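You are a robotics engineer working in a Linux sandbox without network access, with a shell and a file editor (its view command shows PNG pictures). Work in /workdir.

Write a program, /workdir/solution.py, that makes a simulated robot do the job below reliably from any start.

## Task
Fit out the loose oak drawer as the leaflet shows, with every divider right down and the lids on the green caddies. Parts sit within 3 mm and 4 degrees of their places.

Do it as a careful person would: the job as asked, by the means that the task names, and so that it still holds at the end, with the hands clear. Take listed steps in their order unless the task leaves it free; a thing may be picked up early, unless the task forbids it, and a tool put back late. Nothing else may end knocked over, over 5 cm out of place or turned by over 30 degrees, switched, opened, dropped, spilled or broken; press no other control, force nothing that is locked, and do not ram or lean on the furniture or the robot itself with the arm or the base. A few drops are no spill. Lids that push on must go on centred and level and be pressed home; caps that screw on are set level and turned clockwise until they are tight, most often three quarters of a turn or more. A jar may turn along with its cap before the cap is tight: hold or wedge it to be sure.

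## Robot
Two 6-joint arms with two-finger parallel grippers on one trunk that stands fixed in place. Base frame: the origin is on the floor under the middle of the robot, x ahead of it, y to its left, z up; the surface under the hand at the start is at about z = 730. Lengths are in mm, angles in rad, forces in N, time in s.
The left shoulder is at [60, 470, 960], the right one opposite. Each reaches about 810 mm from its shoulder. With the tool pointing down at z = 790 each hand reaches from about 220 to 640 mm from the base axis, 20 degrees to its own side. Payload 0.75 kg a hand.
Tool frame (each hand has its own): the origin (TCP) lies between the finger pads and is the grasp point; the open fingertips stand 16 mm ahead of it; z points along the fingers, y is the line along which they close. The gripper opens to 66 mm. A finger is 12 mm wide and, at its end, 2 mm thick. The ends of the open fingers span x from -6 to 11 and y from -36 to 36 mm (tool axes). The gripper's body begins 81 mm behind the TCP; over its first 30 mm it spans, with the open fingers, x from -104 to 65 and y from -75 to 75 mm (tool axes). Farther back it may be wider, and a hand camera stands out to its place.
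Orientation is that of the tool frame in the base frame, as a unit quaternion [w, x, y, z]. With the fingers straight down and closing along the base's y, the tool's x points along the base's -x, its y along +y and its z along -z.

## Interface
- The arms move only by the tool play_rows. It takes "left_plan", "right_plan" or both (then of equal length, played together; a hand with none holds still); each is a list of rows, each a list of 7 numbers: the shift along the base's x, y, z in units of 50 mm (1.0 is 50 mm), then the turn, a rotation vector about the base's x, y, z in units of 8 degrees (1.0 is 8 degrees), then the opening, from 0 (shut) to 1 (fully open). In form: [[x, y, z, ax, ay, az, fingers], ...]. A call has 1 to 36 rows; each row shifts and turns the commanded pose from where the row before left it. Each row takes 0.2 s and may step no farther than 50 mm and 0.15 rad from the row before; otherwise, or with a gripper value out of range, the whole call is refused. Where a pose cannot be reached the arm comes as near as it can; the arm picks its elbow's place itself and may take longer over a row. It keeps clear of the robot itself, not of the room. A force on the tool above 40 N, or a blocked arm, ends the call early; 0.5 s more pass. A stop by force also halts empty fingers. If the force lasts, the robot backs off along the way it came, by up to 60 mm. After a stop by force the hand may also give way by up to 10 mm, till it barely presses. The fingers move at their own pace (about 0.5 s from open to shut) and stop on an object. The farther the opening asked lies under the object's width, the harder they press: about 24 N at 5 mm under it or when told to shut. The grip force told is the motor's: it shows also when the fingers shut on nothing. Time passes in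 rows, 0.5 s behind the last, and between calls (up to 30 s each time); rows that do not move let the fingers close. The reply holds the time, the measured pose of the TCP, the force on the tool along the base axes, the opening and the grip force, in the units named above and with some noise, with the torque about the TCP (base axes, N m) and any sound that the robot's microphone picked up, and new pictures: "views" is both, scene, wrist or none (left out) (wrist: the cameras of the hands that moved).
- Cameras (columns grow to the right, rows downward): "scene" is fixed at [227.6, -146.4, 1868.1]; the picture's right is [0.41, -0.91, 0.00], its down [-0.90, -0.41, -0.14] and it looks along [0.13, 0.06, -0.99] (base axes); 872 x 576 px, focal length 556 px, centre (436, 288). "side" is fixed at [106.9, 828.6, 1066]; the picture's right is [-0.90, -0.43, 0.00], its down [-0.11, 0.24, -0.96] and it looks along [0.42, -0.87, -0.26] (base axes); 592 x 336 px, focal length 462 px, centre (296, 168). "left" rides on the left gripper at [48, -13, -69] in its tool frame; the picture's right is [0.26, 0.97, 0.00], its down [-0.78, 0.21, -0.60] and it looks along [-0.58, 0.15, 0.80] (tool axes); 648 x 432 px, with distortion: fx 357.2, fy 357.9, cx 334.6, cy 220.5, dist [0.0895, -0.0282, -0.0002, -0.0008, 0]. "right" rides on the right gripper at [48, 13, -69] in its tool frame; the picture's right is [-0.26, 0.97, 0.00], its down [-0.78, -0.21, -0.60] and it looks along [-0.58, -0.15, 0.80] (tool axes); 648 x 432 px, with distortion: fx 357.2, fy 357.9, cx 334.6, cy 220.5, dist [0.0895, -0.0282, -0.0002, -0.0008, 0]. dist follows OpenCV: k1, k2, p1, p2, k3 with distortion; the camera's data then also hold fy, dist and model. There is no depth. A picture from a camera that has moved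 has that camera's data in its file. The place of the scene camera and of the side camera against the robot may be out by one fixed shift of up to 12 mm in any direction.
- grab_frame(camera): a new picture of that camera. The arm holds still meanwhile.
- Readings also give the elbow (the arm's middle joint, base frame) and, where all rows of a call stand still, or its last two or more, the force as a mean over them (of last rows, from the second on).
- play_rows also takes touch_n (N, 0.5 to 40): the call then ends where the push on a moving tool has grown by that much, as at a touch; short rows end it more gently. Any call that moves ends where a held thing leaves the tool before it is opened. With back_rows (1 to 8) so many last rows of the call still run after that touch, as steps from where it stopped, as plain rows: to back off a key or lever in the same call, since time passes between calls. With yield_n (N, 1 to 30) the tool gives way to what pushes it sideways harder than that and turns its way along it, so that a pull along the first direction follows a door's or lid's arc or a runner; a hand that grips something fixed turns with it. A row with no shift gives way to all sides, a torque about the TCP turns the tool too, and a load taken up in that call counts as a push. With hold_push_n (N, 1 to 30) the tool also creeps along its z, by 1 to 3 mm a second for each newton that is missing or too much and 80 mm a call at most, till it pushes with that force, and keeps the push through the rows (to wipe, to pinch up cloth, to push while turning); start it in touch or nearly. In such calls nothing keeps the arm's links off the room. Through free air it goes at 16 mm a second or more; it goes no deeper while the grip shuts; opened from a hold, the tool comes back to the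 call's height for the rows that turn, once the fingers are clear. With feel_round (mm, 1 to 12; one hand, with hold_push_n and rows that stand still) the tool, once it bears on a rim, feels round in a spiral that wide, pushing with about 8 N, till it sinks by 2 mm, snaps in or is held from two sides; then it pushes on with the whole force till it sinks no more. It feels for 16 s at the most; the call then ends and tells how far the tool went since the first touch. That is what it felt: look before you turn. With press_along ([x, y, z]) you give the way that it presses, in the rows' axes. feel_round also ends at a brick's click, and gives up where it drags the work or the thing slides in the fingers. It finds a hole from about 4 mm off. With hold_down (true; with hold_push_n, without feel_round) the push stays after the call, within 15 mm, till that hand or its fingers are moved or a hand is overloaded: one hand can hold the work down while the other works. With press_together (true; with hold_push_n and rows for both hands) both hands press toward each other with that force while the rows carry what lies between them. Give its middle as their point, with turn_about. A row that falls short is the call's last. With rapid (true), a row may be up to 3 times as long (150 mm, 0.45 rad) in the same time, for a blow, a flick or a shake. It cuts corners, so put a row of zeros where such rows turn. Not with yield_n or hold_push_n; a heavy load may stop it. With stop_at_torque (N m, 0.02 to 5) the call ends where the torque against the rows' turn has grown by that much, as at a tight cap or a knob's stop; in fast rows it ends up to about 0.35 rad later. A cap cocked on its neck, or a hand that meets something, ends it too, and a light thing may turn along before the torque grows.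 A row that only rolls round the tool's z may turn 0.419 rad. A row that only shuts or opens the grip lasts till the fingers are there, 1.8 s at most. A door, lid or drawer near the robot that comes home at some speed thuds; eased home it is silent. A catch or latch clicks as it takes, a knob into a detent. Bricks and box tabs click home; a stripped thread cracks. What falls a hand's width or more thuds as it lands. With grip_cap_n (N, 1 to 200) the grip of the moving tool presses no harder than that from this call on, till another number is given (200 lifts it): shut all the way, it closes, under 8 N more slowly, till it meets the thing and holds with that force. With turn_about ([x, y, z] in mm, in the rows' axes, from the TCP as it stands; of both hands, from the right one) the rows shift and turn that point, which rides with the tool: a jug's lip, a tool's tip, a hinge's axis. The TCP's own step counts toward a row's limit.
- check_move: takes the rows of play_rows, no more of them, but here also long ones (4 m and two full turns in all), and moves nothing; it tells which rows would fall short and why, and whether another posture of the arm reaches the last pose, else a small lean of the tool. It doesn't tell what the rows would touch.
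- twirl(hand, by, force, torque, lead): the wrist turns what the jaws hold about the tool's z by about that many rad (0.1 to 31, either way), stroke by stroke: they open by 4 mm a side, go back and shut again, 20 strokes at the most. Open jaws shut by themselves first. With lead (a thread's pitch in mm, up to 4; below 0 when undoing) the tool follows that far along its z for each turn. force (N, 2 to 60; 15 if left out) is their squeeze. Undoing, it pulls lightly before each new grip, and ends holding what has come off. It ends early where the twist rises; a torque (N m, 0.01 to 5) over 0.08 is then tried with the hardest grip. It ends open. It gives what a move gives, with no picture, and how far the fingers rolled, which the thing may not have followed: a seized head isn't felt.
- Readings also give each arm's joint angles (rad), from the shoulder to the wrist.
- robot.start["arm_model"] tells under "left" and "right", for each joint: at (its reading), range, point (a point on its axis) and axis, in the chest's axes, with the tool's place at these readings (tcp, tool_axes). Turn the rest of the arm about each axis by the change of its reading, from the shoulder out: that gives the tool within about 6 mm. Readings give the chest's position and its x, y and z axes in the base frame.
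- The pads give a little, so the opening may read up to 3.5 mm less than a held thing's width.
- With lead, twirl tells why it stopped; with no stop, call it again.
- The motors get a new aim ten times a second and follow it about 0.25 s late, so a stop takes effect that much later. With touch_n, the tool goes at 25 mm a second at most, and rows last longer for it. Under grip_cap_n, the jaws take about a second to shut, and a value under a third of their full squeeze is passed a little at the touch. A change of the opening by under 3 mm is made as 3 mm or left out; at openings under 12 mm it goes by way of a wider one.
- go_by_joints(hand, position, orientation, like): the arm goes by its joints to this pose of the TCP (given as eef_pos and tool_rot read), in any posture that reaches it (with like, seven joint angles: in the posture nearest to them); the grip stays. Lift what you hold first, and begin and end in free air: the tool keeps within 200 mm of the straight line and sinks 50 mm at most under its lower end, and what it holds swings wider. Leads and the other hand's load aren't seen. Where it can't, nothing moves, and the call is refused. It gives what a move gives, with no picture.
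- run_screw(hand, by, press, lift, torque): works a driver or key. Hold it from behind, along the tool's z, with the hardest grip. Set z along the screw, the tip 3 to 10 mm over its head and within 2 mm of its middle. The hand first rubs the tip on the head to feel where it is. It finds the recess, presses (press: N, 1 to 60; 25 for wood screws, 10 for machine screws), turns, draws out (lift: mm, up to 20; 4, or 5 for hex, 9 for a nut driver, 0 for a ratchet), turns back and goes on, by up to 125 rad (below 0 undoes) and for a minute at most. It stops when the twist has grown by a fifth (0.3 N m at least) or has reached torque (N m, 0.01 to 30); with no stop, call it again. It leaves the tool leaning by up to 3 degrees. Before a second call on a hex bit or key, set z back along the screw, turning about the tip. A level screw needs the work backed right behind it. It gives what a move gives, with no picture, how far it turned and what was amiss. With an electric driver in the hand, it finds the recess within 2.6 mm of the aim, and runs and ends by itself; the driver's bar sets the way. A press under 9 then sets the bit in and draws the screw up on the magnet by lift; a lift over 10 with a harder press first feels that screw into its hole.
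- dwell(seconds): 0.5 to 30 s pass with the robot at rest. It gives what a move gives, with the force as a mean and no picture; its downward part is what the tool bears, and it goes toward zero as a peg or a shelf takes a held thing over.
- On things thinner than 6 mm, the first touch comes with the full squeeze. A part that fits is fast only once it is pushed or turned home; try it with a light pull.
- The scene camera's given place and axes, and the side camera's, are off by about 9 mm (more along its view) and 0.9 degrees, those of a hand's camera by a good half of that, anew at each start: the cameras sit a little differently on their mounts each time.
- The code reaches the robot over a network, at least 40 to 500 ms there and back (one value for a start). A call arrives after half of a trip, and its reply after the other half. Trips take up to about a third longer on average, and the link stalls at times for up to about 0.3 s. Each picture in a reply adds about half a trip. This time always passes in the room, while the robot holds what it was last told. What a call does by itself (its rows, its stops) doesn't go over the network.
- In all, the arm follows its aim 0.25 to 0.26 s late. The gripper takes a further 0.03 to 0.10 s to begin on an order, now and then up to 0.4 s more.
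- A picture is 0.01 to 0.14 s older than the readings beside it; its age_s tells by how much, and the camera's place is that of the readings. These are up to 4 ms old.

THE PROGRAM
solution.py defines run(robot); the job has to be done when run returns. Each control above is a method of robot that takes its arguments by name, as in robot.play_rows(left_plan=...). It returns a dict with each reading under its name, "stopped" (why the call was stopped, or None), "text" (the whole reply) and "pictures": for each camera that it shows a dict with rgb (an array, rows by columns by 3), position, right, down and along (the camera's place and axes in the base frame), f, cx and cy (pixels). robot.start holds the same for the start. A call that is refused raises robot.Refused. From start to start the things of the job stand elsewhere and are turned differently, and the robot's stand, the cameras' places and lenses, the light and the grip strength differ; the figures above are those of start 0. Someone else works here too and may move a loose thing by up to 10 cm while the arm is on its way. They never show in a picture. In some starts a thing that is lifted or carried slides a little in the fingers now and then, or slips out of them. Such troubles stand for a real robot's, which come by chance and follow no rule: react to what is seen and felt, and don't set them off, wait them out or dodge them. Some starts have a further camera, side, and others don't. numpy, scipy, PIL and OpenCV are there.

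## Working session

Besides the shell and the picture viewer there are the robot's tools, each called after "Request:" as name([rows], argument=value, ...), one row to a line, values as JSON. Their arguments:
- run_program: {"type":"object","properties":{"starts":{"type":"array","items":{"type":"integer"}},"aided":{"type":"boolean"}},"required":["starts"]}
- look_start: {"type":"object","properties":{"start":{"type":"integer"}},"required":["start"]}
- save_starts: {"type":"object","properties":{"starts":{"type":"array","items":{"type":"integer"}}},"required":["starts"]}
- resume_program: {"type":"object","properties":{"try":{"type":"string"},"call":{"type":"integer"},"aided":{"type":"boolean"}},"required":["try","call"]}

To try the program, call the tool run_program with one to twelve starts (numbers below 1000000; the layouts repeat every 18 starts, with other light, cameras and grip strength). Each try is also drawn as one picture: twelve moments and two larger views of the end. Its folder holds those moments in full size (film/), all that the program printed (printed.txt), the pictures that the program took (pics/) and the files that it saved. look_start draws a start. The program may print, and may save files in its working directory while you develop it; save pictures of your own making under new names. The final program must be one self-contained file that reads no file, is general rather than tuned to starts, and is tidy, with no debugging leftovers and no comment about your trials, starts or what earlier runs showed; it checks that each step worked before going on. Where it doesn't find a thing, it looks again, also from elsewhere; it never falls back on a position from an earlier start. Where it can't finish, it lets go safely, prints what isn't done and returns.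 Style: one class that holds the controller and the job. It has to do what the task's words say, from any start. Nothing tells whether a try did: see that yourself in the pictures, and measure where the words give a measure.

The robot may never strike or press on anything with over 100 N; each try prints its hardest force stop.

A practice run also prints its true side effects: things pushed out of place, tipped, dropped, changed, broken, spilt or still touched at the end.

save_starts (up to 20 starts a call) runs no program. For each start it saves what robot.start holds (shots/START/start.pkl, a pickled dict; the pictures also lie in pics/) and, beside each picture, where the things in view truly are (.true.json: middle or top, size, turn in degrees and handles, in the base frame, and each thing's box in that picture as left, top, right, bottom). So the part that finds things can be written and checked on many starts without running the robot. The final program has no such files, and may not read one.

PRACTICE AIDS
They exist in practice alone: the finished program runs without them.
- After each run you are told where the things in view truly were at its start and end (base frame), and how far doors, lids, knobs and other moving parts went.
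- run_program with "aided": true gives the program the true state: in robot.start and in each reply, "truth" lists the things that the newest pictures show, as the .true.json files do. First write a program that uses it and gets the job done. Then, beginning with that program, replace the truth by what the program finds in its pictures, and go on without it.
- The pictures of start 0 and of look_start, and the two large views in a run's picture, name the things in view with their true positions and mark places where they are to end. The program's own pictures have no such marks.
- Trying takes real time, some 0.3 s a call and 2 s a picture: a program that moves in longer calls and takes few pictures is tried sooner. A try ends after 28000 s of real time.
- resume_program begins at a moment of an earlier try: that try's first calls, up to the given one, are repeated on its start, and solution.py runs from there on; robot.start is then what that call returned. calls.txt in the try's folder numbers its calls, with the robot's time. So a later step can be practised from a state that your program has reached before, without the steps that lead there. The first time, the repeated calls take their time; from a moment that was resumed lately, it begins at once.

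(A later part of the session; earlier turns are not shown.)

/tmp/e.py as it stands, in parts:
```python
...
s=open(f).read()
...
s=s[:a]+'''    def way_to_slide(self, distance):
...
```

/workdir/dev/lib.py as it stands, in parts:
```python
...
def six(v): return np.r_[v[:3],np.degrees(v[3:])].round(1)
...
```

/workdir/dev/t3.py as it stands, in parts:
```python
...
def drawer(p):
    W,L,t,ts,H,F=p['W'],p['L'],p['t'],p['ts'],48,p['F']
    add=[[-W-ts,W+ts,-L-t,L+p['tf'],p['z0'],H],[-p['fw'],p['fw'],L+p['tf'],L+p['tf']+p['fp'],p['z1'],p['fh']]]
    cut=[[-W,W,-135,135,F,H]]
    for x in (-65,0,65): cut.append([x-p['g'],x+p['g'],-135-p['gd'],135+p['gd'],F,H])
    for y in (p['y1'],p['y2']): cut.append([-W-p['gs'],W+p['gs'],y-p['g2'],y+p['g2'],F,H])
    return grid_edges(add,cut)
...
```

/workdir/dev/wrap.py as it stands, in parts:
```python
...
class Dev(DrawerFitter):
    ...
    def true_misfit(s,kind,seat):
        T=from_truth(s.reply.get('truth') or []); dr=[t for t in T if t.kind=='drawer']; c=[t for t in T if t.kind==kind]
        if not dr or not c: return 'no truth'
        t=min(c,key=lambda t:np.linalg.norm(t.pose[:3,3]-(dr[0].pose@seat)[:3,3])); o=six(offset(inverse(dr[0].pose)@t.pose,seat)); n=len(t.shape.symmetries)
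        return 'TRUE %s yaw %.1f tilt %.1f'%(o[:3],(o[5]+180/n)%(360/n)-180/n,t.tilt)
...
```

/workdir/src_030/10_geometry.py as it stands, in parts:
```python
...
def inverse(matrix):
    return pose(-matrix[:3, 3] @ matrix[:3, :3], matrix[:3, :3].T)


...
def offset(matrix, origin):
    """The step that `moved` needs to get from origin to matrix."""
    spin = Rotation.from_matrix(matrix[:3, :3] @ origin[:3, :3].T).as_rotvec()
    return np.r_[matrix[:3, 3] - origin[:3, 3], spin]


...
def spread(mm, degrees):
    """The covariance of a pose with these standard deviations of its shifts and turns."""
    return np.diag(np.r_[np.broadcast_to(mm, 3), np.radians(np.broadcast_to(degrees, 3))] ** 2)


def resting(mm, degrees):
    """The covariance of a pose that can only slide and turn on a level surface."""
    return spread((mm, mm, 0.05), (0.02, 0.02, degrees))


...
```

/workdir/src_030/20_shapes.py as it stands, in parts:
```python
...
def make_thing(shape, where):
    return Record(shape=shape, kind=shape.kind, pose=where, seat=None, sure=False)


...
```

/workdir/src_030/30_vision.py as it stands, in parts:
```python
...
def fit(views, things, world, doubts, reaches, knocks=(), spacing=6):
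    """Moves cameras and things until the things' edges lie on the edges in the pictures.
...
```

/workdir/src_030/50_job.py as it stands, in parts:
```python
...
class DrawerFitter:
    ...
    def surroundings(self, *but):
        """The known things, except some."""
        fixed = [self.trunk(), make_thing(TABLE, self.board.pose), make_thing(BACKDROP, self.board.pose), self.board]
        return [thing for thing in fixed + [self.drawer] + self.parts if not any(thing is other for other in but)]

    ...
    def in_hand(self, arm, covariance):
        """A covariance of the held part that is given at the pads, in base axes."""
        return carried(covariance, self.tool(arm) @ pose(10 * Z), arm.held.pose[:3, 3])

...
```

```bash
cd /workdir && cat dev/lib.py | head -30; cat > dev/m_hook.py <<'EOF'
# for each measure_held during put_in: a fit with a wide prior, against the truth
_mh=Dev.measure_held; LAST=int(os.environ.get('LAST',150)); _hv2=Dev.hand_views; keep=[]
def hv2(s,arms):
    v=_hv2(s,arms); keep[:]=v; return v
Dev.hand_views=hv2
def mh(s,arm,*a,**k):
    r=_mh(s,arm,*a,**k)
    if getattr(s,'_seat',None) is not None:
        part=arm.held; V=[Record(**vars(v)) for v in keep]; tw=make_thing(part.shape,part.pose); dr=make_thing(s.drawer.shape,s.drawer.pose)
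        W=s.surroundings(part,s.drawer)+[tw,dr]
        fit(V,[s.board,dr,tw],W,[(tw,s.in_hand(arm,spread((1.5,.8,1.5),(.6,4,3)))),(dr,resting(1.2,.35))]+[(v,v.doubt) for v in V],(3,2,2,1.5,1.5,1.5))
        print(s.robot.n,'est',six(offset(inverse(s.drawer.pose)@part.pose,s._seat)),'wide',six(offset(inverse(dr.pose)@tw.pose,s._seat)),'sd',six(np.sqrt(np.diag(tw.covariance))*10)[[0,2,3,5]]/10,s.true_misfit(part.kind,s._seat),flush=True)
        if s.robot.n>LAST: os._exit(0)
    return r
Dev.measure_held=mh
EOF
LAST=232 timeout 560 python3 dev/replay.py 030_start36 dev/m_hook.py | sed 's/  */ /g'
```

```text
import os; os.environ["OMP_NUM_THREADS"]=os.environ["OPENBLAS_NUM_THREADS"]="1"
import glob,pickle,json,sys
for f in sorted(glob.glob('/workdir/src/*.py')): exec(compile(open(f).read(),f,'exec'))
np.set_printoptions(linewidth=200,suppress=True,precision=2)
def pics(run,tag=None):
    out=[]
    for e in pickle.load(open(f'runs/{run}/log.pkl','rb')):
        if (tag is None or e['tag']==tag) and e['rep'].get('pictures'):
            for c,p in e['rep']['pictures'].items(): out.append((c,p,e))
    return out
def save(im,n='pics/a.png'): cv2.imwrite(n,im[...,::-1])
def tile(ims,cols):
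    h=max(i.shape[0] for i in ims);w=max(i.shape[1] for i in ims)
    W=np.zeros((h*((len(ims)+cols-1)//cols),w*cols,3),np.uint8)
    for k,i in enumerate(ims): W[k//cols*h:k//cols*h+i.shape[0],k%cols*w:k%cols*w+i.shape[1]]=i
    return W
def draw(view,things,world,scale=1.5,label=''):
    im=view.rgb.copy(); im[~view.free]=im[~view.free]//2+[40,0,40]
    im=cv2.resize(im,None,fx=scale,fy=scale,interpolation=cv2.INTER_CUBIC)
    for t in things:
        s=edge_samples(view,t,world,4)
        for u in (project(view,place(t.pose,s.points))+.5)*scale-.5: cv2.circle(im,tuple((u*16).round().astype(int)),12,(0,0,255),-1,cv2.LINE_AA,4)
    cv2.putText(im,label,(4,14),0,.5,(255,255,0))
    return im
NAMES={'lane divider':'lane divider','one-slot divider':'one-slot divider','long walnut divider':'long divider','short walnut divider':'short divider','painted caddy':'green caddy','walnut caddy':'walnut caddy','caddy lid':'lid','loose oak drawer':'drawer','drawer kit board':'board'}
def from_truth(T):
    out=[]
    for x in T:
        if x['name'] not in NAMES: continue
        k=NAMES[x['name']]; P=pose(x['centre'])@turn(Z,x['yaw'])
59 est [-0.9 -3. 74.2 -0.5 0.1 0.1] wide [-1.3 -3.1 74.5 -0.3 -0.1 0.5] sd [0.8 0.4 0.2 0.4] TRUE [-2. -2.5 75. ] yaw 0.0 tilt 0.0
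61 est [ 1.9 -1.3 52.4 -0.7 -0.5 -0.6] wide [ 2.3 -1.4 52.3 -0.7 -0.9 -0.7] sd [0.8 0.4 0.2 0.4] TRUE [ 0. -0.5 53. ] yaw 0.0 tilt 0.0
66 est [ 0. 0.3 37.7 2. -0.4 -0.1] wide [-0.1 0.2 37.8 2.2 -0.7 0.2] sd [0.8 0.5 0.3 0.4] TRUE [-3. 1.5 39. ] yaw 1.0 tilt 3.0
69 est [-2.6 -1.7 45.2 0.1 0.8 0.6] wide [-2.7 -1.8 45.4 0.3 0.3 0.9] sd [0.8 0.4 0.2 0.4] TRUE [-5. -0.5 46. ] yaw 2.0 tilt 1.0
73 est [-0. -0.1 37. 2.3 -0.1 -0.2] wide [-0.2 -0.1 37.1 2.6 -0.4 0.2] sd [0.8 0.4 0.3 0.5] TRUE [-3. 0.5 38. ] yaw 1.0 tilt 3.0
75 est [-0.9 1.3 52.3 0.2 0.1 0.3] wide [-0.9 1.2 52.3 0.3 -0.2 0.5] sd [0.7 0.4 0.2 0.4] TRUE [-3. 1.5 53. ] yaw 1.0 tilt 1.0
79 est [ 0.3 1.3 39.1 1.8 -0.2 -0.1] wide [ 0.4 1.2 39.1 1.9 -0.5 0.1] sd [0.8 0.4 0.3 0.4] TRUE [-2. 1.5 40. ] yaw 1.0 tilt 2.0
81 est [-0.8 0.5 54.4 0.3 0.1 0.2] wide [-0.8 0.4 54.4 0.4 -0.2 0.3] sd [0.7 0.3 0.2 0.4] TRUE [-3. 1.5 55. ] yaw 1.0 tilt 1.0
87 est [-0.2 0.6 39.2 1.7 -0.3 -0.2] wide [-0.3 0.5 39.3 1.9 -0.6 0.1] sd [0.8 0.4 0.3 0.4] TRUE [-3. 1.5 40. ] yaw 1.0 tilt 2.0
90 est [-1.4 0.3 81.3 0.3 -0.4 0.5] wide [-1.4 0.3 81.3 0.4 -0.6 0.7] sd [0.6 0.5 0.2 0.3] TRUE [-3. 1.5 82. ] yaw 1.0 tilt 1.0
92 est [-0.9 -0.2 53. -0.1 -0.1 0.1] wide [-0.9 -0.1 53.1 0.1 -0.3 0.3] sd [0.6 0.6 0.3 0.3] TRUE [-3. 1.5 54. ] yaw 1.0 tilt 1.0
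97 est [-0.1 -0.8 37.1 1.9 -0.2 -0.2] wide [-0. -0.8 37. 1.9 -0.3 -0.1] sd [0.7 0.7 0.4 0.4] TRUE [-2. 1.5 39. ] yaw 1.0 tilt 3.0
99 est [-0.3 -0.8 29.6 5. -0.1 -0.1] wide [-0.3 -0.7 29.6 5.1 -0.2 0. ] sd [0.7 0.8 0.4 0.4] TRUE [-2. 1.5 31. ] yaw 1.0 tilt 6.0
102 est [-1.1 1.7 51.4 0.3 0.1 0.2] wide [-1.2 2.1 51.6 0.6 -0.2 0.4] sd [0.6 0.6 0.3 0.3] TRUE [-3. 3.5 53. ] yaw 1.0 tilt 1.0
106 est [ 1.1 0.4 36.2 2.3 0.1 -0.4] wide [ 1.1 0.4 36.1 2.4 -0. -0.3] sd [0.7 0.7 0.4 0.4] TRUE [-1. 2.5 38. ] yaw 0.0 tilt 3.0
108 est [ 0. 0.1 51.7 0.5 -0.2 0.4] wide [-0. 0.3 51.8 0.6 -0.3 0.5] sd [0.6 0.6 0.3 0.3] TRUE [-2. 2.5 53. ] yaw 1.0 tilt 1.0
112 est [ 0.8 -1.2 35.7 2.3 -0. -0.3] wide [ 0.8 -1.1 35.6 2.5 -0.2 -0.2] sd [0.7 0.7 0.4 0.4] TRUE [-1. 1.5 37. ] yaw 1.0 tilt 3.0
114 est [ 0.3 0.6 51.2 0.1 0.1 -0.1] wide [ 0.1 0.7 51.4 0.3 -0.1 0. ] sd [0.7 0.7 0.4 0.4] TRUE [-2. 2.5 53. ] yaw 1.0 tilt 1.0
118 est [-1.5 1.7 35.1 2.5 0.1 -0.3] wide [-1.5 1.8 35. 2.7 0. -0.2] sd [0.7 0.8 0.4 0.4] TRUE [-4. 4.5 37. ] yaw 1.0 tilt 4.0
121 est [-0.6 4.3 82.1 0.8 0. 0.3] wide [-0.7 4.4 82.3 0.8 -0.4 0.2] sd [0.7 0.3 0.2 0.4] TRUE [-1. 4.5 82. ] yaw 1.0 tilt 1.0
123 est [ 1. 1. 53.1 -0.3 0.3 -0.3] wide [ 1.2 1. 53. -0.4 -0. -0.5] sd [0.7 0.4 0.2 0.4] TRUE [-1. 0.5 54. ] yaw 1.0 tilt 1.0
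127 est [-1. -0.6 36.9 2.4 0. -0.1] wide [-1.2 -0.7 37.1 2.5 -0.1 -0. ] sd [0.8 0.5 0.3 0.5] TRUE [-3. -0.5 38. ] yaw 1.0 tilt 3.0
130 est [ 0.4 0.3 50.4 0.2 -0. -0.1] wide [ 0.5 0.2 50.4 0.2 -0.3 -0.1] sd [0.8 0.5 0.2 0.4] TRUE [-2. -0.5 51. ] yaw 1.0 tilt 1.0
135 est [ 0.5 0.2 37.4 2.4 -0.3 -0.4] wide [-0. 0. 37.8 2.6 -0.7 -0.1] sd [0.7 0.5 0.3 0.4] TRUE [-1. -0.5 38. ] yaw 1.0 tilt 3.0
137 est [ 0.4 0.5 55.3 0.2 -0.2 -0.3] wide [ 0.3 0.5 55.3 0.2 -0.7 -0.3] sd [0.7 0.4 0.2 0.4] TRUE [-1. 0.5 56. ] yaw 1.0 tilt 1.0
142 est [-0.3 -0.7 32.2 0.1 -0. -0.5] wide [-0.5 -0.7 32.3 0.1 -0.2 -0.5] sd [0.8 0.5 0.3 0.5] TRUE [ 0. -0.5 32. ] yaw 0.0 tilt 1.0
144 est [-0.8 -1.2 17. -0.3 -0. -0.5] wide [-0.9 -1.2 17. -0.2 0.2 -0.5] sd [1.1 0.7 0.5 0.7] TRUE [-1. -0.5 17. ] yaw 0.0 tilt 0.0
146 est [-0.4 -1.3 3.7 0.1 -0.3 -0.6] wide [-0.4 -1.5 2.6 -0.4 -0.1 -0.7] sd [1.4 1. 0.7 0.8] TRUE [-1. -0.5 3. ] yaw 0.0 tilt 0.0
148 est [-0.8 -1.2 -0.5 -0.2 -0.3 -0.6] wide [-1.7 -1.1 0.2 0.2 -0.3 -0. ] sd [2. 1.5 1. 1.2] TRUE [-1. -0.5 0. ] yaw 0.0 tilt 0.0
183 est [-0.6 -2.1 72.9 -0.3 -0.4 -0.7] wide [-0.6 -2.1 73. -0.2 -0.6 -0.6] sd [0.5 0.2 0.2 0.4] TRUE [ 0. -2.5 73. ] yaw -1.0 tilt 1.0
185 est [ 0.5 0.1 54.3 0.2 -0.4 0.1] wide [ 0.5 0.1 54.4 0.3 -0.6 0.3] sd [0.5 0.3 0.2 0.3] TRUE [ 1. 0.5 54. ] yaw 0.0 tilt 0.0
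188 est [-0.2 -1.1 36.7 -0.5 -0.3 -0.3] wide [-0.3 -1. 36.7 -0.5 -0.7 -0.5] sd [0.5 0.3 0.2 0.3] TRUE [ 0. -0.5 36. ] yaw 0.0 tilt 0.0
190 est [-0.3 -0. 22.5 -0.7 -0.2 -0.5] wide [ 0. -0. 22.4 -0.7 -1.1 -0.3] sd [0.5 0.3 0.2 0.4] TRUE [ 0. 0.5 22. ] yaw 0.0 tilt 1.0
192 est [-0.4 -0.1 9.7 -0.7 0.1 -0.2] wide [-0.4 0. 9.8 -0.5 -0.1 -0. ] sd [0.6 0.4 0.4 0.6] TRUE [ 0. 0.5 10. ] yaw 0.0 tilt 1.0
194 est [-1.2 0.7 -0. -0.1 0.2 -0.3] wide [-1.3 0.7 0.1 -0. 0. -0.2] sd [0.6 0.5 0.5 0.7] TRUE [-1. 1.5 0. ] yaw 0.0 tilt 0.0
213 est [ 1.9 0.3 62.6 0.8 -1.1 1.2] wide [ 2.1 0.3 62.6 0.8 -1.2 1.3] sd [0.4 0.3 0.1 0.2] TRUE [ 1. 0.5 63. ] yaw 1.0 tilt 1.0
216 est [-0.7 -0.1 51.3 0. 0.2 -0.4] wide [-0.6 -0.1 51.3 0. 0.1 -0.3] sd [0.4 0.3 0.1 0.2] TRUE [-1. 0.5 51. ] yaw 0.0 tilt 0.0
220 est [ 1.4 1. 34.2 0.8 -0.3 -0.2] wide [ 1.6 1. 34.2 0.8 -0.4 -0.2] sd [0.5 0.3 0.1 0.2] TRUE [ 0. 1.5 34. ] yaw 0.0 tilt 1.0
222 est [ 0.9 1.1 18.5 1.1 -0.3 -0. ] wide [ 1. 1.1 18.5 1.1 -0.5 -0. ] sd [0.5 0.3 0.1 0.2] TRUE [ 0. 1.5 19. ] yaw 0.0 tilt 1.0
224 est [ 0.7 1.2 5.1 0.3 -0.5 -0. ] wide [ 0.7 1.3 5. 0.4 -0.7 0. ] sd [0.5 0.3 0.1 0.2] TRUE [0. 1.5 6. ] yaw 0.0 tilt 0.0
226 est [ 0.5 1.1 -0.5 -0. 0. -0.1] wide [ 0.6 1.1 -0.5 0. 0.2 -0. ] sd [0.5 0.3 0.2 0.2] TRUE [0. 1.5 0. ] yaw 0.0 tilt 0.0
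263 est [-3.8 0. 76.1 0.2 0.7 0.5] wide [-3.8 0.2 75.6 0.1 0.9 0.6] sd [0.7 0.3 0.4 0.3] TRUE [-4. -0.5 77. ] yaw 1.0 tilt 2.0
```

```bash
cd /workdir && cat dev/t44.py && sed -n 30,60p dev/lib.py
```

```text
# regression of register() on recorded looks: t44.py run,run [calls to show]
exec(open('dev/lib.py').read())
import time,collections
if os.environ.get('SET'): exec(os.environ['SET'])
runs=sys.argv[1].split(','); show=[int(a) for a in sys.argv[2:]]; ims=[]; E=collections.defaultdict(list); A=collections.defaultdict(list); t0=time.time()
for run in runs:
 for c in pickle.load(open('cases/%s.pkl'%run,'rb')):
    if not c['doubts'] or (show and c['call'] not in show) or len(c['doubts'])>1: continue
    i,d=c['doubts'][0]; H=[T for T,j in c['held'].values() if j==i]
    W,V,world=load_case(c); p=W[i]; dr=W[1]; old=p.pose
    if p is dr: continue
    if H: d,kn=[carried(x,H[0]@pose(10*Z),p.pose[:3,3]) for x in (spread((1.3,.8,1.5),(.8,1.4,3) if p.kind=='lid' else (.45,1.4,.45)),spread((4.5,0,5),(0,5,0)))]
    if run=='023_start19' and 178<c['call']<261: continue
    register(V,W[:2],[(dr,resting(1.2,.35)),(p,d)],[8*resting(1.2,.35),kn if H else 8*d],world)
    A[p.kind[-7:],bool(H)].append(p.agree if p.seen>15 else np.nan)
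    T=from_truth(c['truth']); td=[t for t in T if t.kind=='drawer']; tp=[t for t in T if t.kind==p.kind]
    if show: ims+=[draw(v,[dr,p],world,1.2,str(c['call'])) for v in V if v.seen]
    if not td or not tp: continue
    tp=min(tp,key=lambda t:np.linalg.norm(t.pose[:3,3]-p.pose[:3,3]))
    e=(inverse(dr.pose)@p.pose)[:3,3]-(inverse(td[0].pose)@tp.pose)[:3,3]; tl=np.degrees(np.arccos(abs(p.pose[2,2])))
    if np.linalg.norm(p.pose[:2,3]-dr.pose[:2,3])>200: continue
    bad=np.abs(e).max()>2.5 or abs(tl-tp.tilt)>2.5; E[p.kind].append(np.r_[abs(e),abs(tl-tp.tilt),p.agree,bad])
    if show: print('%d %s %.2f/%d'%(c['call'],p.kind[:4],p.agree,p.seen),['%.2f'%v.agree for v in V],e.round(1),'%.1f/%d'%(tl,tp.tilt),'BAD' if bad else '')
    elif bad: print(run[-3:],c['call'],p.kind[:5],'%.2f'%p.agree,e.round(),end=', ')
print('\n%.0f s'%(time.time()-t0))
for k,e in E.items(): print(k,len(e),np.median(e,0)[:5],np.mean(e,0))
print({k:np.nanpercentile(a,[0,10,50]).round(2).tolist() for k,a in A.items()})
if show: save(tile(ims,2))
        k=NAMES[x['name']]; P=pose(x['centre'])@turn(Z,x['yaw'])
        if k=='drawer': P=P@turn(Z,180)@pose([0,-23.5,-50])
        if k=='board': P=P@turn(Z,90)@pose([0,0,-2])
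        if k=='lid': P=P@pose([0,0,-7.5])
        t=make_thing(SHAPES[k],P); t.tilt=x['tilt']; out.append(t)
    return out
def truth(s): return from_truth(json.load(open(f'shots/{s}/pics/000_scene.true.json'))['things'])
def toolread(rep,h):
    w,x,y,z=rep[h+'_tool_rot']; return pose(rep[h+'_eef_pos'],Rotation.from_quat([x,y,z,w]).as_matrix())
def plot(series,w=600,h=300,title=''):
    im=np.full((h,w,3),255,np.uint8); allx=np.concatenate([s[0] for s in series]); ally=np.concatenate([s[1] for s in series])
    x0,x1,y0,y1=allx.min(),allx.max()+1e-9,ally.min(),ally.max()+1e-9
    cols=[(200,0,0),(0,130,0),(0,0,220),(200,130,0),(150,0,150),(0,150,150),(0,0,0)]
    for k,(x,y) in enumerate(series):
        p=np.c_[40+(np.array(x)-x0)/(x1-x0)*(w-50),h-20-(np.array(y)-y0)/(y1-y0)*(h-40)].astype(np.int32)
        cv2.polylines(im,[p],False,cols[k%7],1,cv2.LINE_AA)
        for u in p: cv2.circle(im,tuple(u),2,cols[k%7],-1)
    if y0<0<y1: y=int(h-20+y0/(y1-y0)*(h-40)); cv2.line(im,(40,y),(w,y),(180,180,180))
    for t,u in (('%.1f'%y1,(0,25)),('%.1f'%y0,(0,h-20)),('%.1f'%x0,(40,h-4)),('%.1f'%x1,(w-50,h-4)),(title,(100,14))): cv2.putText(im,t,u,0,.42,(0,0,0))
    return im
def six(v): return np.r_[v[:3],np.degrees(v[3:])].round(1)
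def load_case(c):
    W=[]
    for w in c['world']: t=make_thing(SHAPES[w['kind']],w['pose'].copy()); t.seat=w['seat']; W.append(t)
    V=[]
    for v in c['views']:
        r=Record(**v); r.rgb=cv2.imdecode(v['png'],1); r.free=cv2.imdecode(v['free'],0)>0; r.image=cv2.GaussianBlur(r.rgb.astype(np.float32),(0,0),.6); r.gradients={}; V.append(r)
    return W,V,[make_thing(TABLE,W[0].pose),make_thing(BACKDROP,W[0].pose)]+W
```

```bash
cd /workdir && wc -l src/*.py && ls runs | tail -20
```

```text
    82 src/10_geometry.py
   193 src/20_shapes.py
   182 src/25_arm.py
   324 src/30_vision.py
   268 src/32_finding.py
   174 src/35_planning.py
   830 src/50_job.py
  2053 total
025_start27
025_start28
025_start33
026_start26
026_start29
026_start30
026_start32
027_start29
028_start34
028_start44
028_start49
028_start53
029_start38
029_start40
029_start45
029_start52
030_start36
030_start37
030_start39
030_start41
```

```bash
cd /workdir && cat src/10_geometry.py src/20_shapes.py src/25_arm.py
```

```text
import heapq
import itertools
from collections import Counter
from functools import partial
from types import SimpleNamespace as Record

import cv2
import numpy as np
from scipy.linalg import block_diag
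from scipy.spatial.transform import Rotation

# ---------------------------------------------------------------- poses (4 x 4 matrices, mm)

X, Y, Z = np.eye(3)


def pose(position=(0, 0, 0), axes=np.eye(3)):
    matrix = np.eye(4)
    matrix[:3, :3], matrix[:3, 3] = axes, position
    return matrix


def turn(axis, degrees):
    """The pose that turns about an axis through the origin."""
    return pose(axes=cv2.Rodrigues(np.asarray(axis, float) * np.radians(degrees))[0])


def inverse(matrix):
    return pose(-matrix[:3, 3] @ matrix[:3, :3], matrix[:3, :3].T)


def place(matrix, points):
    """Points of a frame in the frame's parent; the matrix may be a stack."""
    return points @ np.swapaxes(matrix[..., :3, :3], -1, -2) + (
        matrix[:3, 3] if matrix.ndim == 2 else matrix[..., None, :3, 3])


def moved(matrix, step):
    """The pose after a shift and a turn about its own origin, both in base axes."""
    return pose(matrix[:3, 3] + step[:3], cv2.Rodrigues(np.array(step[3:], float))[0] @ matrix[:3, :3])


def all_moved(matrix, steps):
    poses = np.tile(matrix, (len(steps), 1, 1))
    poses[:, :3, 3] += steps[:, :3]
    poses[:, :3, :3] = Rotation.from_rotvec(steps[:, 3:]).as_matrix() @ matrix[:3, :3]
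    return poses


def offset(matrix, origin):
    """The step that `moved` needs to get from origin to matrix."""
    spin = Rotation.from_matrix(matrix[:3, :3] @ origin[:3, :3].T).as_rotvec()
    return np.r_[matrix[:3, 3] - origin[:3, 3], spin]


def unit(vectors):
    return vectors / np.maximum(np.linalg.norm(vectors, axis=-1, keepdims=True), 1e-9)


def spread(mm, degrees):
    """The covariance of a pose with these standard deviations of its shifts and turns."""
    return np.diag(np.r_[np.broadcast_to(mm, 3), np.radians(np.broadcast_to(degrees, 3))] ** 2)


def resting(mm, degrees):
    """The covariance of a pose that can only slide and turn on a level surface."""
    return spread((mm, mm, 0.05), (0.02, 0.02, degrees))


def heading(matrix):
    return np.degrees(np.arctan2(matrix[1, 0], matrix[0, 0]))


def carried(covariance, frame, point):
    """A covariance given in a frame's own axes, as it shows at a point in base axes."""
    transfer = np.kron(np.eye(2), frame[:3, :3])
    transfer[:3, 3:] = np.cross(frame[:3, :3].T, point - frame[:3, 3]).T
    return transfer @ covariance @ transfer.T


def block(xs, ys, zs):
    return np.array(list(itertools.product(xs, ys, zs)), float)

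# ---------------------------------------------------------------- the things, as unions of boxes

OAK, PLY, WALNUT, PAINT, FELT, BRASS, UNKNOWN = range(7)
TOP_COLOUR = np.array([[216, 185, 144], [219, 198, 159], [122, 98, 85], [184, 214, 213],
                       [85, 101, 90], [208, 179, 104], [115, 110, 100]], float)
SIDE_COLOUR = np.array([[112, 87, 58], [85, 69, 42], [44, 31, 22], [66, 78, 72],
                        [110, 90, 62], [150, 112, 50], [115, 110, 100]], float)

BOARD_TOP = 739.0        # height of the kit board, the plane that all measuring refers to
BOARD_THICK = 9.0
FLOOR, RIM = 10.0, 55.0  # the drawer's floor and the top of its walls, over its underside
LANES = (-65.0, 0.0, 65.0)
SHORT_ROW, LONG_ROW, CELL_ROW = 30.0, -74.0, -106.5
GROOVE = 4.6             # half the width of grooves and notches
NOTCHES = {"lane divider": [(-SHORT_ROW, 8), (-LONG_ROW, 8)], "one-slot divider": [(-LONG_ROW, 8)],
           "long divider": [(x, -8) for x in LANES], "short divider": [(27.5, -8)]}    # the x and z of their middles


def carve(boxes, cut):
    """What is left of boxes (rows of low and high corner) outside the cut."""
    left = []
    for box in boxes:
        if (np.minimum(box[1], cut[1]) <= np.maximum(box[0], cut[0])).any():
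            left.append(box)
            continue
        box = box.copy()
        for axis in (2, 0, 1):
            for side, sticks_out in enumerate((box[0, axis] < cut[0, axis], box[1, axis] > cut[1, axis])):
                if sticks_out:
                    piece = box.copy()
                    piece[1 - side, axis] = box[side, axis] = cut[side, axis]
                    left.append(piece)
    return left


def creases(boxes):
    """The straight edges of a union of boxes, as pairs of end points."""
    ticks = [np.unique(boxes[:, :, axis]) for axis in range(3)]
    full = np.zeros([len(t) + 1 for t in ticks], int)
    for box in boxes:
        full[tuple(slice(*np.searchsorted(ticks[a], box[:, a]) + 1) for a in range(3))] = 1
    edges = []
    for a, b, c in ((0, 1, 2), (1, 2, 0), (2, 0, 1)):
        cells = full.transpose(a, b, c)
        code = cells[:, :-1, :-1] + 2 * cells[:, 1:, :-1] + 4 * cells[:, :-1, 1:] + 8 * cells[:, 1:, 1:]
        code[np.isin(code, (3, 5, 10, 12, 15))] = 0
        for j, k in zip(*np.nonzero(code.any(0))):
            changes = np.flatnonzero(np.diff(code[:, j, k]))
            for first, last in zip(changes, changes[1:]):
                if code[first + 1, j, k]:
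                    edge = np.empty((2, 3))
                    edge[:, a], edge[:, b], edge[:, c] = ticks[a][[first, last]], ticks[b][j], ticks[c][k]
                    edges.append(edge)
    return np.array(edges)


def corners(limits):
    return np.array(limits, float).reshape(3, 2).T


def skin(boxes, pitch):
    """Points on the surfaces of boxes."""
    points = []
    for box in boxes:
        grid = block(*[np.linspace(low, high, int(np.ceil((high - low) / pitch)) + 1) for low, high in box.T])
        points.append(grid[((grid == box[0]) | (grid == box[1])).any(1)])
    return np.concatenate(points)


def make_shape(kind, solids, cuts=(), rounded=(), turns=1):
    """Solids are (material, x0, x1, y0, y1, z0, z1); the rounded ones show no straight edges.
    The shape looks the same in so many `turns` about its upright axis."""
    boxes, materials = [], []
    for material, *limits in solids:
        pieces = [corners(limits)]
        for cut in cuts:
            pieces = carve(pieces, corners(cut))
        boxes += pieces
        materials += [material] * len(pieces)
    edges = creases(np.array(boxes))
    boxes = np.array(boxes + [corners(limits) for _, *limits in rounded])
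    materials = np.array(materials + [solid[0] for solid in rounded])
    return Record(kind=kind, boxes=boxes, materials=materials, edges=edges,
                  bounds=np.array([boxes[:, 0].min(0), boxes[:, 1].max(0)]),
                  solids=np.array([corners(limits) for _, *limits in (*solids, *rounded)]),
                  skin=skin([corners(solids[0][1:])], 3) if kind.endswith("divider") else None,
                  outline=skin([corners(limits) for _, *limits in (*solids, *rounded)], 18),
                  symmetries=[turn(Z, 360 * k / turns) for k in range(turns)])


def divider_shape(kind, material, length, turns=1):
    return make_shape(kind, [(material, -length / 2, length / 2, -4, 4, -16, 16)],
                      [(x - GROOVE, x + GROOVE, -4, 4, z - 8, z + 8) for x, z in NOTCHES[kind]], turns=turns)


def caddy_shape(kind, material):
    return make_shape(kind, [(material, -27, 27, -27, 27, -29, 29)], [(-22, 22, -22, 22, -29, 29)],
                      [(UNKNOWN, -22, 22, -22, 22, -29, -24)], turns=4)


SHAPES = {shape.kind: shape for shape in (
    make_shape("drawer",
               [(PLY, -126, 126, -135, 135, 0, FLOOR), (OAK, -138, 138, -147, -135, 0, RIM),
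                (OAK, -138, 138, 135, 147, 0, RIM), (OAK, -138, -126, -135, 135, 0, RIM),
                (OAK, 126, 138, -135, 135, 0, RIM), (PAINT, -147, 147, 147, 165, 0, 100)],
               [(x - GROOVE, x + GROOVE, -140, 140, FLOOR, RIM) for x in LANES]
               + [(-131, 131, y - GROOVE, y + GROOVE, FLOOR, RIM) for y in (SHORT_ROW, LONG_ROW)],
               [(BRASS, -14, 14, 165, 194, 44, 72)]),
    make_shape("board",
               [(FELT, -189, 189, -459, 459, -BOARD_THICK, 0), (PLY, -126, -104, 235, 440, 0, 14),
                (PLY, 89, 111, 235, 440, 0, 14), (PLY, 90, 130, -305, -205, 0, 14)],
               [(-130, 130, y - 5, y + 5, 4, 14) for y in (-285, -225, 255, 310, 365, 420)]),
    divider_shape("lane divider", OAK, 278),
    divider_shape("one-slot divider", OAK, 278),
    divider_shape("long divider", WALNUT, 260, turns=2),
    divider_shape("short divider", WALNUT, 75),
    caddy_shape("green caddy", PAINT),
    caddy_shape("walnut caddy", WALNUT),
    make_shape("lid", [(OAK, -27, 27, -27, 27, 0, 5), (OAK, -21, 21, -21, 21, -8, 0)], (),
               [(BRASS, -7.5, 7.5, -7.5, 7.5, 5, 23)], turns=4))}
TABLE = make_shape("table", [(PLY, -212, 340, -594, 594, -40, -BOARD_THICK)])
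BACKDROP = make_shape("leaflet and tool block",
                      [(UNKNOWN, 215, 260, -160, 410, -9, 100), (UNKNOWN, 245, 360, -160, 410, 100, 270),
                       (UNKNOWN, 219, 289, -360, -170, -9, 55), (UNKNOWN, 232, 276, -255, -200, 55, 220),
                       (UNKNOWN, 236, 272, -335, -295, 55, 200)])

# The places of the leaflet, step by step: the kind of part and its pose in the drawer.
ALONG_LANE = turn(Z, -90)
STEPS = [[("one-slot divider", pose([0, 0, FLOOR + 16]) @ ALONG_LANE)]
         + [("lane divider", pose([x, 0, FLOOR + 16]) @ ALONG_LANE) for x in (LANES[2], LANES[0])],
         [("long divider", pose([0, LONG_ROW, FLOOR + 16]))],
         [("short divider", pose([x, SHORT_ROW, FLOOR + 16]) @ turn(Z, 180 * (x > 0))) for x in (92.5, -92.5)],
         [("green caddy", pose([x, CELL_ROW, FLOOR + 29])) for x in (97.5, -97.5)]
         + [("walnut caddy", pose([x, CELL_ROW, FLOOR + 29])) for x in (32.5, -32.5)],
         [("lid", pose([x, CELL_ROW, FLOOR + 58])) for x in (97.5, -97.5)]]
KIT = Counter(kind for step in STEPS for kind, _ in step)
OAK_DIVIDERS = ("one-slot divider", "lane divider")


def make_thing(shape, where):
    return Record(shape=shape, kind=shape.kind, pose=where, seat=None, sure=False)


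def on_board(matrix):
    """The pose, set level on the board."""
    return pose([*matrix[:2, 3], BOARD_TOP]) @ turn(Z, heading(matrix))


def corner_shifts(shape, where, origin):
    """How far the corners of a shape lie, in one pose, from where they lie in another."""
    points = block(*shape.solids[0].T)
    return place(where, points) - place(origin, points)


def sits_in(part, kind, seat):
    """Whether the part is of this kind and right down in this seat."""
    return part.kind == kind and part.seat is not None and any(
        (np.abs(corner_shifts(part.shape, part.seat, seat @ twist)) < [5, 5, 2.5]).all()
        for twist in part.shape.symmetries)


def cast(things, eye, directions):
    """For rays from one point: the distance to the first surface, its material and how far it faces up."""
    count = len(directions)
    if count > 20000:
        halves = [cast(things, eye, half) for half in np.array_split(directions, 2)]
        return tuple(map(np.concatenate, zip(*halves)))
    reach, material, up = np.full(count, np.inf), np.full(count, UNKNOWN), np.ones(count)
    for thing in things:
        start = place(inverse(thing.pose), eye)
        slopes = 1 / (directions @ thing.pose[:3, :3] + 1e-12)
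        planes = (thing.shape.bounds - start)[:, None] * slopes
        near = np.flatnonzero((planes.min(0).max(1) < np.minimum(planes.max(0).min(1), reach))
                              & (planes.max(0).min(1) > 0))
        planes = (thing.shape.boxes - start).transpose(1, 0, 2)[:, None] * slopes[near, None]
        entries = np.minimum(*planes)
        enter, leave = entries.max(2), np.maximum(*planes).min(2)
        enter[(enter >= leave) | (enter < 0)] = np.inf
        box = enter.argmin(1)
        hit = np.flatnonzero(enter.min(1) < reach[near])
        rays, box = near[hit], box[hit]
        face = entries[hit, box].argmax(1)
        reach[rays], material[rays] = enter[hit, box], thing.shape.materials[box]
        up[rays] = -np.sign(slopes[rays, face]) * thing.pose[2, face]
    return reach, material, up


def shade(material, up):
    """The usual colour of a surface."""
    lit = np.clip((up - 0.2) / 0.6, 0, 1)[..., None]
    return lit * TOP_COLOUR[material] + (1 - lit) * SIDE_COLOUR[material]



# ---------------------------------------------------------------- the arm

SIDE = {"left": -1, "right": 1}
OTHER = {"left": "right", "right": "left"}
DOWN = turn(Y, 180)      # fingers straight down, closing along the base's y
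FULL_OPENING, TIP = 66.0, 16.0
UPPER_ARM, FOREARM, HAND = np.array([60.0, 0, 300]), 300.0, 199.7
LONGEST = 588.0          # the greatest distance from shoulder to wrist that is used; the arm is straight at 606
STIFFNESS = np.array([145, 300, 300, 50, 90, 6]) * 1e3   # of the joints, N mm a rad
ERROR_SIZES = np.r_[0.025, 0.025, 0.03, 0.05, 0.05, 0.04, 20, 20, 8, 7, 7, 7, np.radians([1, 1, 1])]   # see make_arm
JOINT_RANGE = np.array([[-2.9, -1.7, 0.1, -2.85, 0.25, -2.85], [2.9, 1.16, 2.9, 2.85, 2.1, 2.85]])


def shoulder(hand):
    return np.array([60.0, -470.0 * SIDE[hand], 960.0])


def links(hand, joints):
    """The frames of the six joints, then that of the tool."""
    angles = np.degrees(joints) * [SIDE[hand], 1, 1, SIDE[hand], 1, SIDE[hand]]
    frames = [pose(shoulder(hand))]
    for shift, axis, angle in zip((0 * Z, 0 * Z, UPPER_ARM, FOREARM * Z, 0 * Z, 0 * Z), (Z, Y, Y, Z, Y, Z), angles):
        frames.append(frames[-1] @ pose(shift) @ turn(axis, angle))
    return frames[1:] + [frames[-1] @ pose(HAND * Z)]


def joints_for(hand, tool):
    """Joint angles for a tool pose, with the elbow up."""
    upper, lean = np.linalg.norm(UPPER_ARM), np.arctan2(UPPER_ARM[0], UPPER_ARM[2])
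    span = tool[:3, 3] - HAND * tool[:3, 2] - shoulder(hand)
    bend = np.arccos(np.clip((span @ span - upper ** 2 - FOREARM ** 2) / (2 * upper * FOREARM), -1, 1))
    swing = np.arctan2(span[1], span[0])
    lift = np.arctan2(np.hypot(*span[:2]), span[2]) - np.arctan2(FOREARM * np.sin(bend), upper + FOREARM * np.cos(bend))
    rest = (turn(Z, np.degrees(swing)) @ turn(Y, np.degrees(lift + bend)))[:3, :3].T @ tool[:3, :3]
    roll, pitch, twist = np.arctan2(rest[1, 2], rest[0, 2]), np.arccos(rest[2, 2]), np.arctan2(rest[2, 1], -rest[2, 0])
    return np.array([swing * SIDE[hand], lift - lean, bend + lean, roll * SIDE[hand], pitch, twist * SIDE[hand]])


def make_arm(hand, reading, mount):
    """All that is known of one arm.

    `errors` are what the readings get wrong: six joint angles, the shoulder's place and the camera's mount.
    A joint trails its `aim` by `sag`, and by `play` more in the direction that it last moved."""
    joints = joints_for(hand, reading)
    return Record(hand=hand, mount=mount, joints=joints, goal=joints, aim=joints, opening=FULL_OPENING,
                  errors=np.zeros(15), error_doubt=np.diag(ERROR_SIZES ** 2), looks=0,
                  sag=np.zeros(6), play=np.array([3.5, 22, 7, 4, 4, 4.5]) / 1e3,
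                  lag_doubt=np.array([np.diag([15, size]) ** 2 for size in (2, 8, 4, 3, 3, 2)]) / 1e6,
                  held=None, grasp=None, grip=None, lens=None)


def tool_at(arm, joints, errors=None):
    """Where the tool truly is at these readings."""
    errors = arm.errors if errors is None else errors
    return pose(errors[6:9]) @ links(arm.hand, joints + errors[:6])[-1]


def camera_at(arm, tool, errors=None):
    return tool @ moved(arm.mount, (arm.errors if errors is None else errors)[9:])


def expect(view):
    """Places a hand camera's view by what is known of its arm's errors, and tells how it moves with each of them."""
    arm = view.arm
    *shifted, view.expected = (camera_at(arm, tool_at(arm, view.joints, errors), errors)
                               for errors in arm.errors + 1e-5 * np.eye(16, 15))
    view.levers = np.array([offset(camera, view.expected) for camera in shifted]).T / 1e-5
    view.pose, view.doubt = view.expected, view.levers @ arm.error_doubt @ view.levers.T + spread(0.7, 0.13)


def calibrate(view):
    """Corrects an arm's errors by where its camera has turned out to be, if the picture bears that out."""
    if view.agree > 0.62 and view.seen > 60:
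        arm = view.arm
        gain = arm.error_doubt @ view.levers.T @ np.linalg.inv(view.doubt)
        change = gain @ offset(view.pose, view.expected)
        arm.errors = arm.errors + change
        arm.error_doubt += np.diag((0.08 * change) ** 2) - gain @ (view.doubt - view.covariance) @ gain.T
        arm.error_doubt[:9, :9] += np.diag([0.0004] * 6 + [0.15] * 3) ** 2
        arm.looks += 1


def give(arm, force):
    """How far the joints have to be led on for the tool to push with this force, and no other."""
    spots = np.array([tool_at(arm, joints)[:3, 3] for joints in arm.joints + 1e-5 * np.eye(7, 6)])
    return (spots[:-1] - spots[-1]) @ force / 1e-5 / STIFFNESS


def readings_for(arm, tool):
    """The joint readings that put the tool there, or as near to there as the arm can safely stretch."""
    *level, up = span(arm, tool)
    excess = np.hypot(*level) - np.sqrt(max((LONGEST + 4) ** 2 - up ** 2, 0))
    shift = arm.errors[6:9] + unit(np.r_[level, 0]) * max(excess, 0)
    return joints_for(arm.hand, pose(-shift) @ tool) - arm.errors[:6]


def span(arm, tool):
    """From the shoulder to the wrist."""
    return tool[:3, 3] - HAND * tool[:3, 2] - shoulder(arm.hand) - arm.errors[6:9]


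def strain(arm, tool):
    """How awkward a tool pose is for the arm; infinite where it is out of reach."""
    length = np.linalg.norm(span(arm, tool))
    if not 230 < length < LONGEST or tool[2, 2] > 0.15:
        return np.inf
    joints = readings_for(arm, tool)
    margin = np.minimum(joints - JOINT_RANGE[0], JOINT_RANGE[1] - joints)[3:].min()
    if (np.clip(joints, *JOINT_RANGE) != joints).any():
        return np.inf
    return (max(length - 530, 0) / 45) ** 2 + (max(0.3 - margin, 0) / 0.25) ** 2


def raised(tool, height):
    """The tool pose, lifted if it is under a height."""
    return pose(Z * max(height - tool[2, 3], 0)) @ tool


# ---------------------------------------------------------------- the room that a hand needs

# Cross-sections of a finger, from the tip back: z, then from and to in x, and in y outward from its pad.
FINGER = np.array([[TIP, -3, 7, 0, 2], [-20, -19, 21, 3, 17], [-44, -25, 27, 5, 25], [-70, -19, 19, 7, 25]])
PALM = np.array([corners(limits) for limits in ((-32, 34, -76, 76, -106, -70), (30, 68, -26, 26, -88, -64),
                                                (-106, -25, -24, 24, -134, -88), (-36, 36, -36, 36, -225, -100))])
PALM_POINTS = skin(PALM, 16)
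FOREARM_BOX = corners((-45, 45, -45, 45, -45, FOREARM + 45))
TRUNK = np.array([corners(limits) for limits in ((-300, 216, -700, 700, 0, 838), (-60, 190, 345, 595, 0, 1010),
                                                 (-60, 190, -595, -345, 0, 1010))])


def finger_sections(depths):
    return np.array([np.interp(-np.asarray(depths, float), -FINGER[:, 0], column) for column in FINGER.T]).T


FINGER_POINTS = np.concatenate([block(np.linspace(x0, x1, 3 + int((x1 - x0) / 14)), (y0, y1), [z]) for z, x0, x1, y0, y1
                                in finger_sections([16, 12, 8, 3, -2, -8, -14, -20, -28, -36, -44, -53, -62])])


def hand_points(opening):
    """Points on the hand's surface, in tool axes."""
    finger = FINGER_POINTS + Y * opening / 2
    return np.r_[finger, finger * [1, -1, 1], PALM_POINTS]


def hand_obstacle(tool, opening):
    """The hand as a thing for the other one to keep clear of."""
    sections = finger_sections([16, 10, 4, -4, -12, -20, -32, -44, -70])
    boxes = [corners((min(a[1], b[1]), max(a[2], b[2]), -b[4] - opening / 2, b[4] + opening / 2, b[0], a[0]))
             for a, b in zip(sections, sections[1:])]
    return obstacle(np.r_[boxes, PALM], tool)


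def obstacle(boxes, where):
    return make_thing(Record(kind="obstacle", solids=boxes, boxes=boxes, materials=np.full(len(boxes), UNKNOWN),
                             bounds=np.array([boxes[:, 0].min(0), boxes[:, 1].max(0)])), where)


def forearm_frame(arm, tool):
    return pose(arm.errors[6:9]) @ links(arm.hand, readings_for(arm, tool) + arm.errors[:6])[2]


def arm_hulls(arm, tool, opening):
    """Point sets in the base frame whose convex hulls cover the arm."""
    finger = np.concatenate([block((x0, x1), (y0, 1.3 * y1), [z]) for z, x0, x1, y0, y1 in FINGER]) + Y * opening / 2
    hulls = [place(tool, hull) for hull in (finger, finger * [1, -1, 1], *(block(*box.T) for box in PALM))]
    forearm = place(forearm_frame(arm, tool), block(*FOREARM_BOX.T))
    return hulls + [forearm, np.r_[forearm[::2], shoulder(arm.hand) + block(*[(-55, 55)] * 3)]]


def clearance(points, things, enough=30.0):
    """The least distance from the points to the things, up to `enough`."""
    for thing in things:
        local = place(inverse(thing.pose), points)
        local = local[((local > thing.shape.bounds[0] - enough) & (local < thing.shape.bounds[1] + enough)).all(1)]
        if len(local):
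            gaps = np.maximum(thing.shape.solids[:, None, 0] - local, local - thing.shape.solids[:, None, 1])
            enough = min(enough, np.sqrt((np.maximum(gaps, 0) ** 2).sum(2).min()))
            if enough == 0:
                break
    return enough
```

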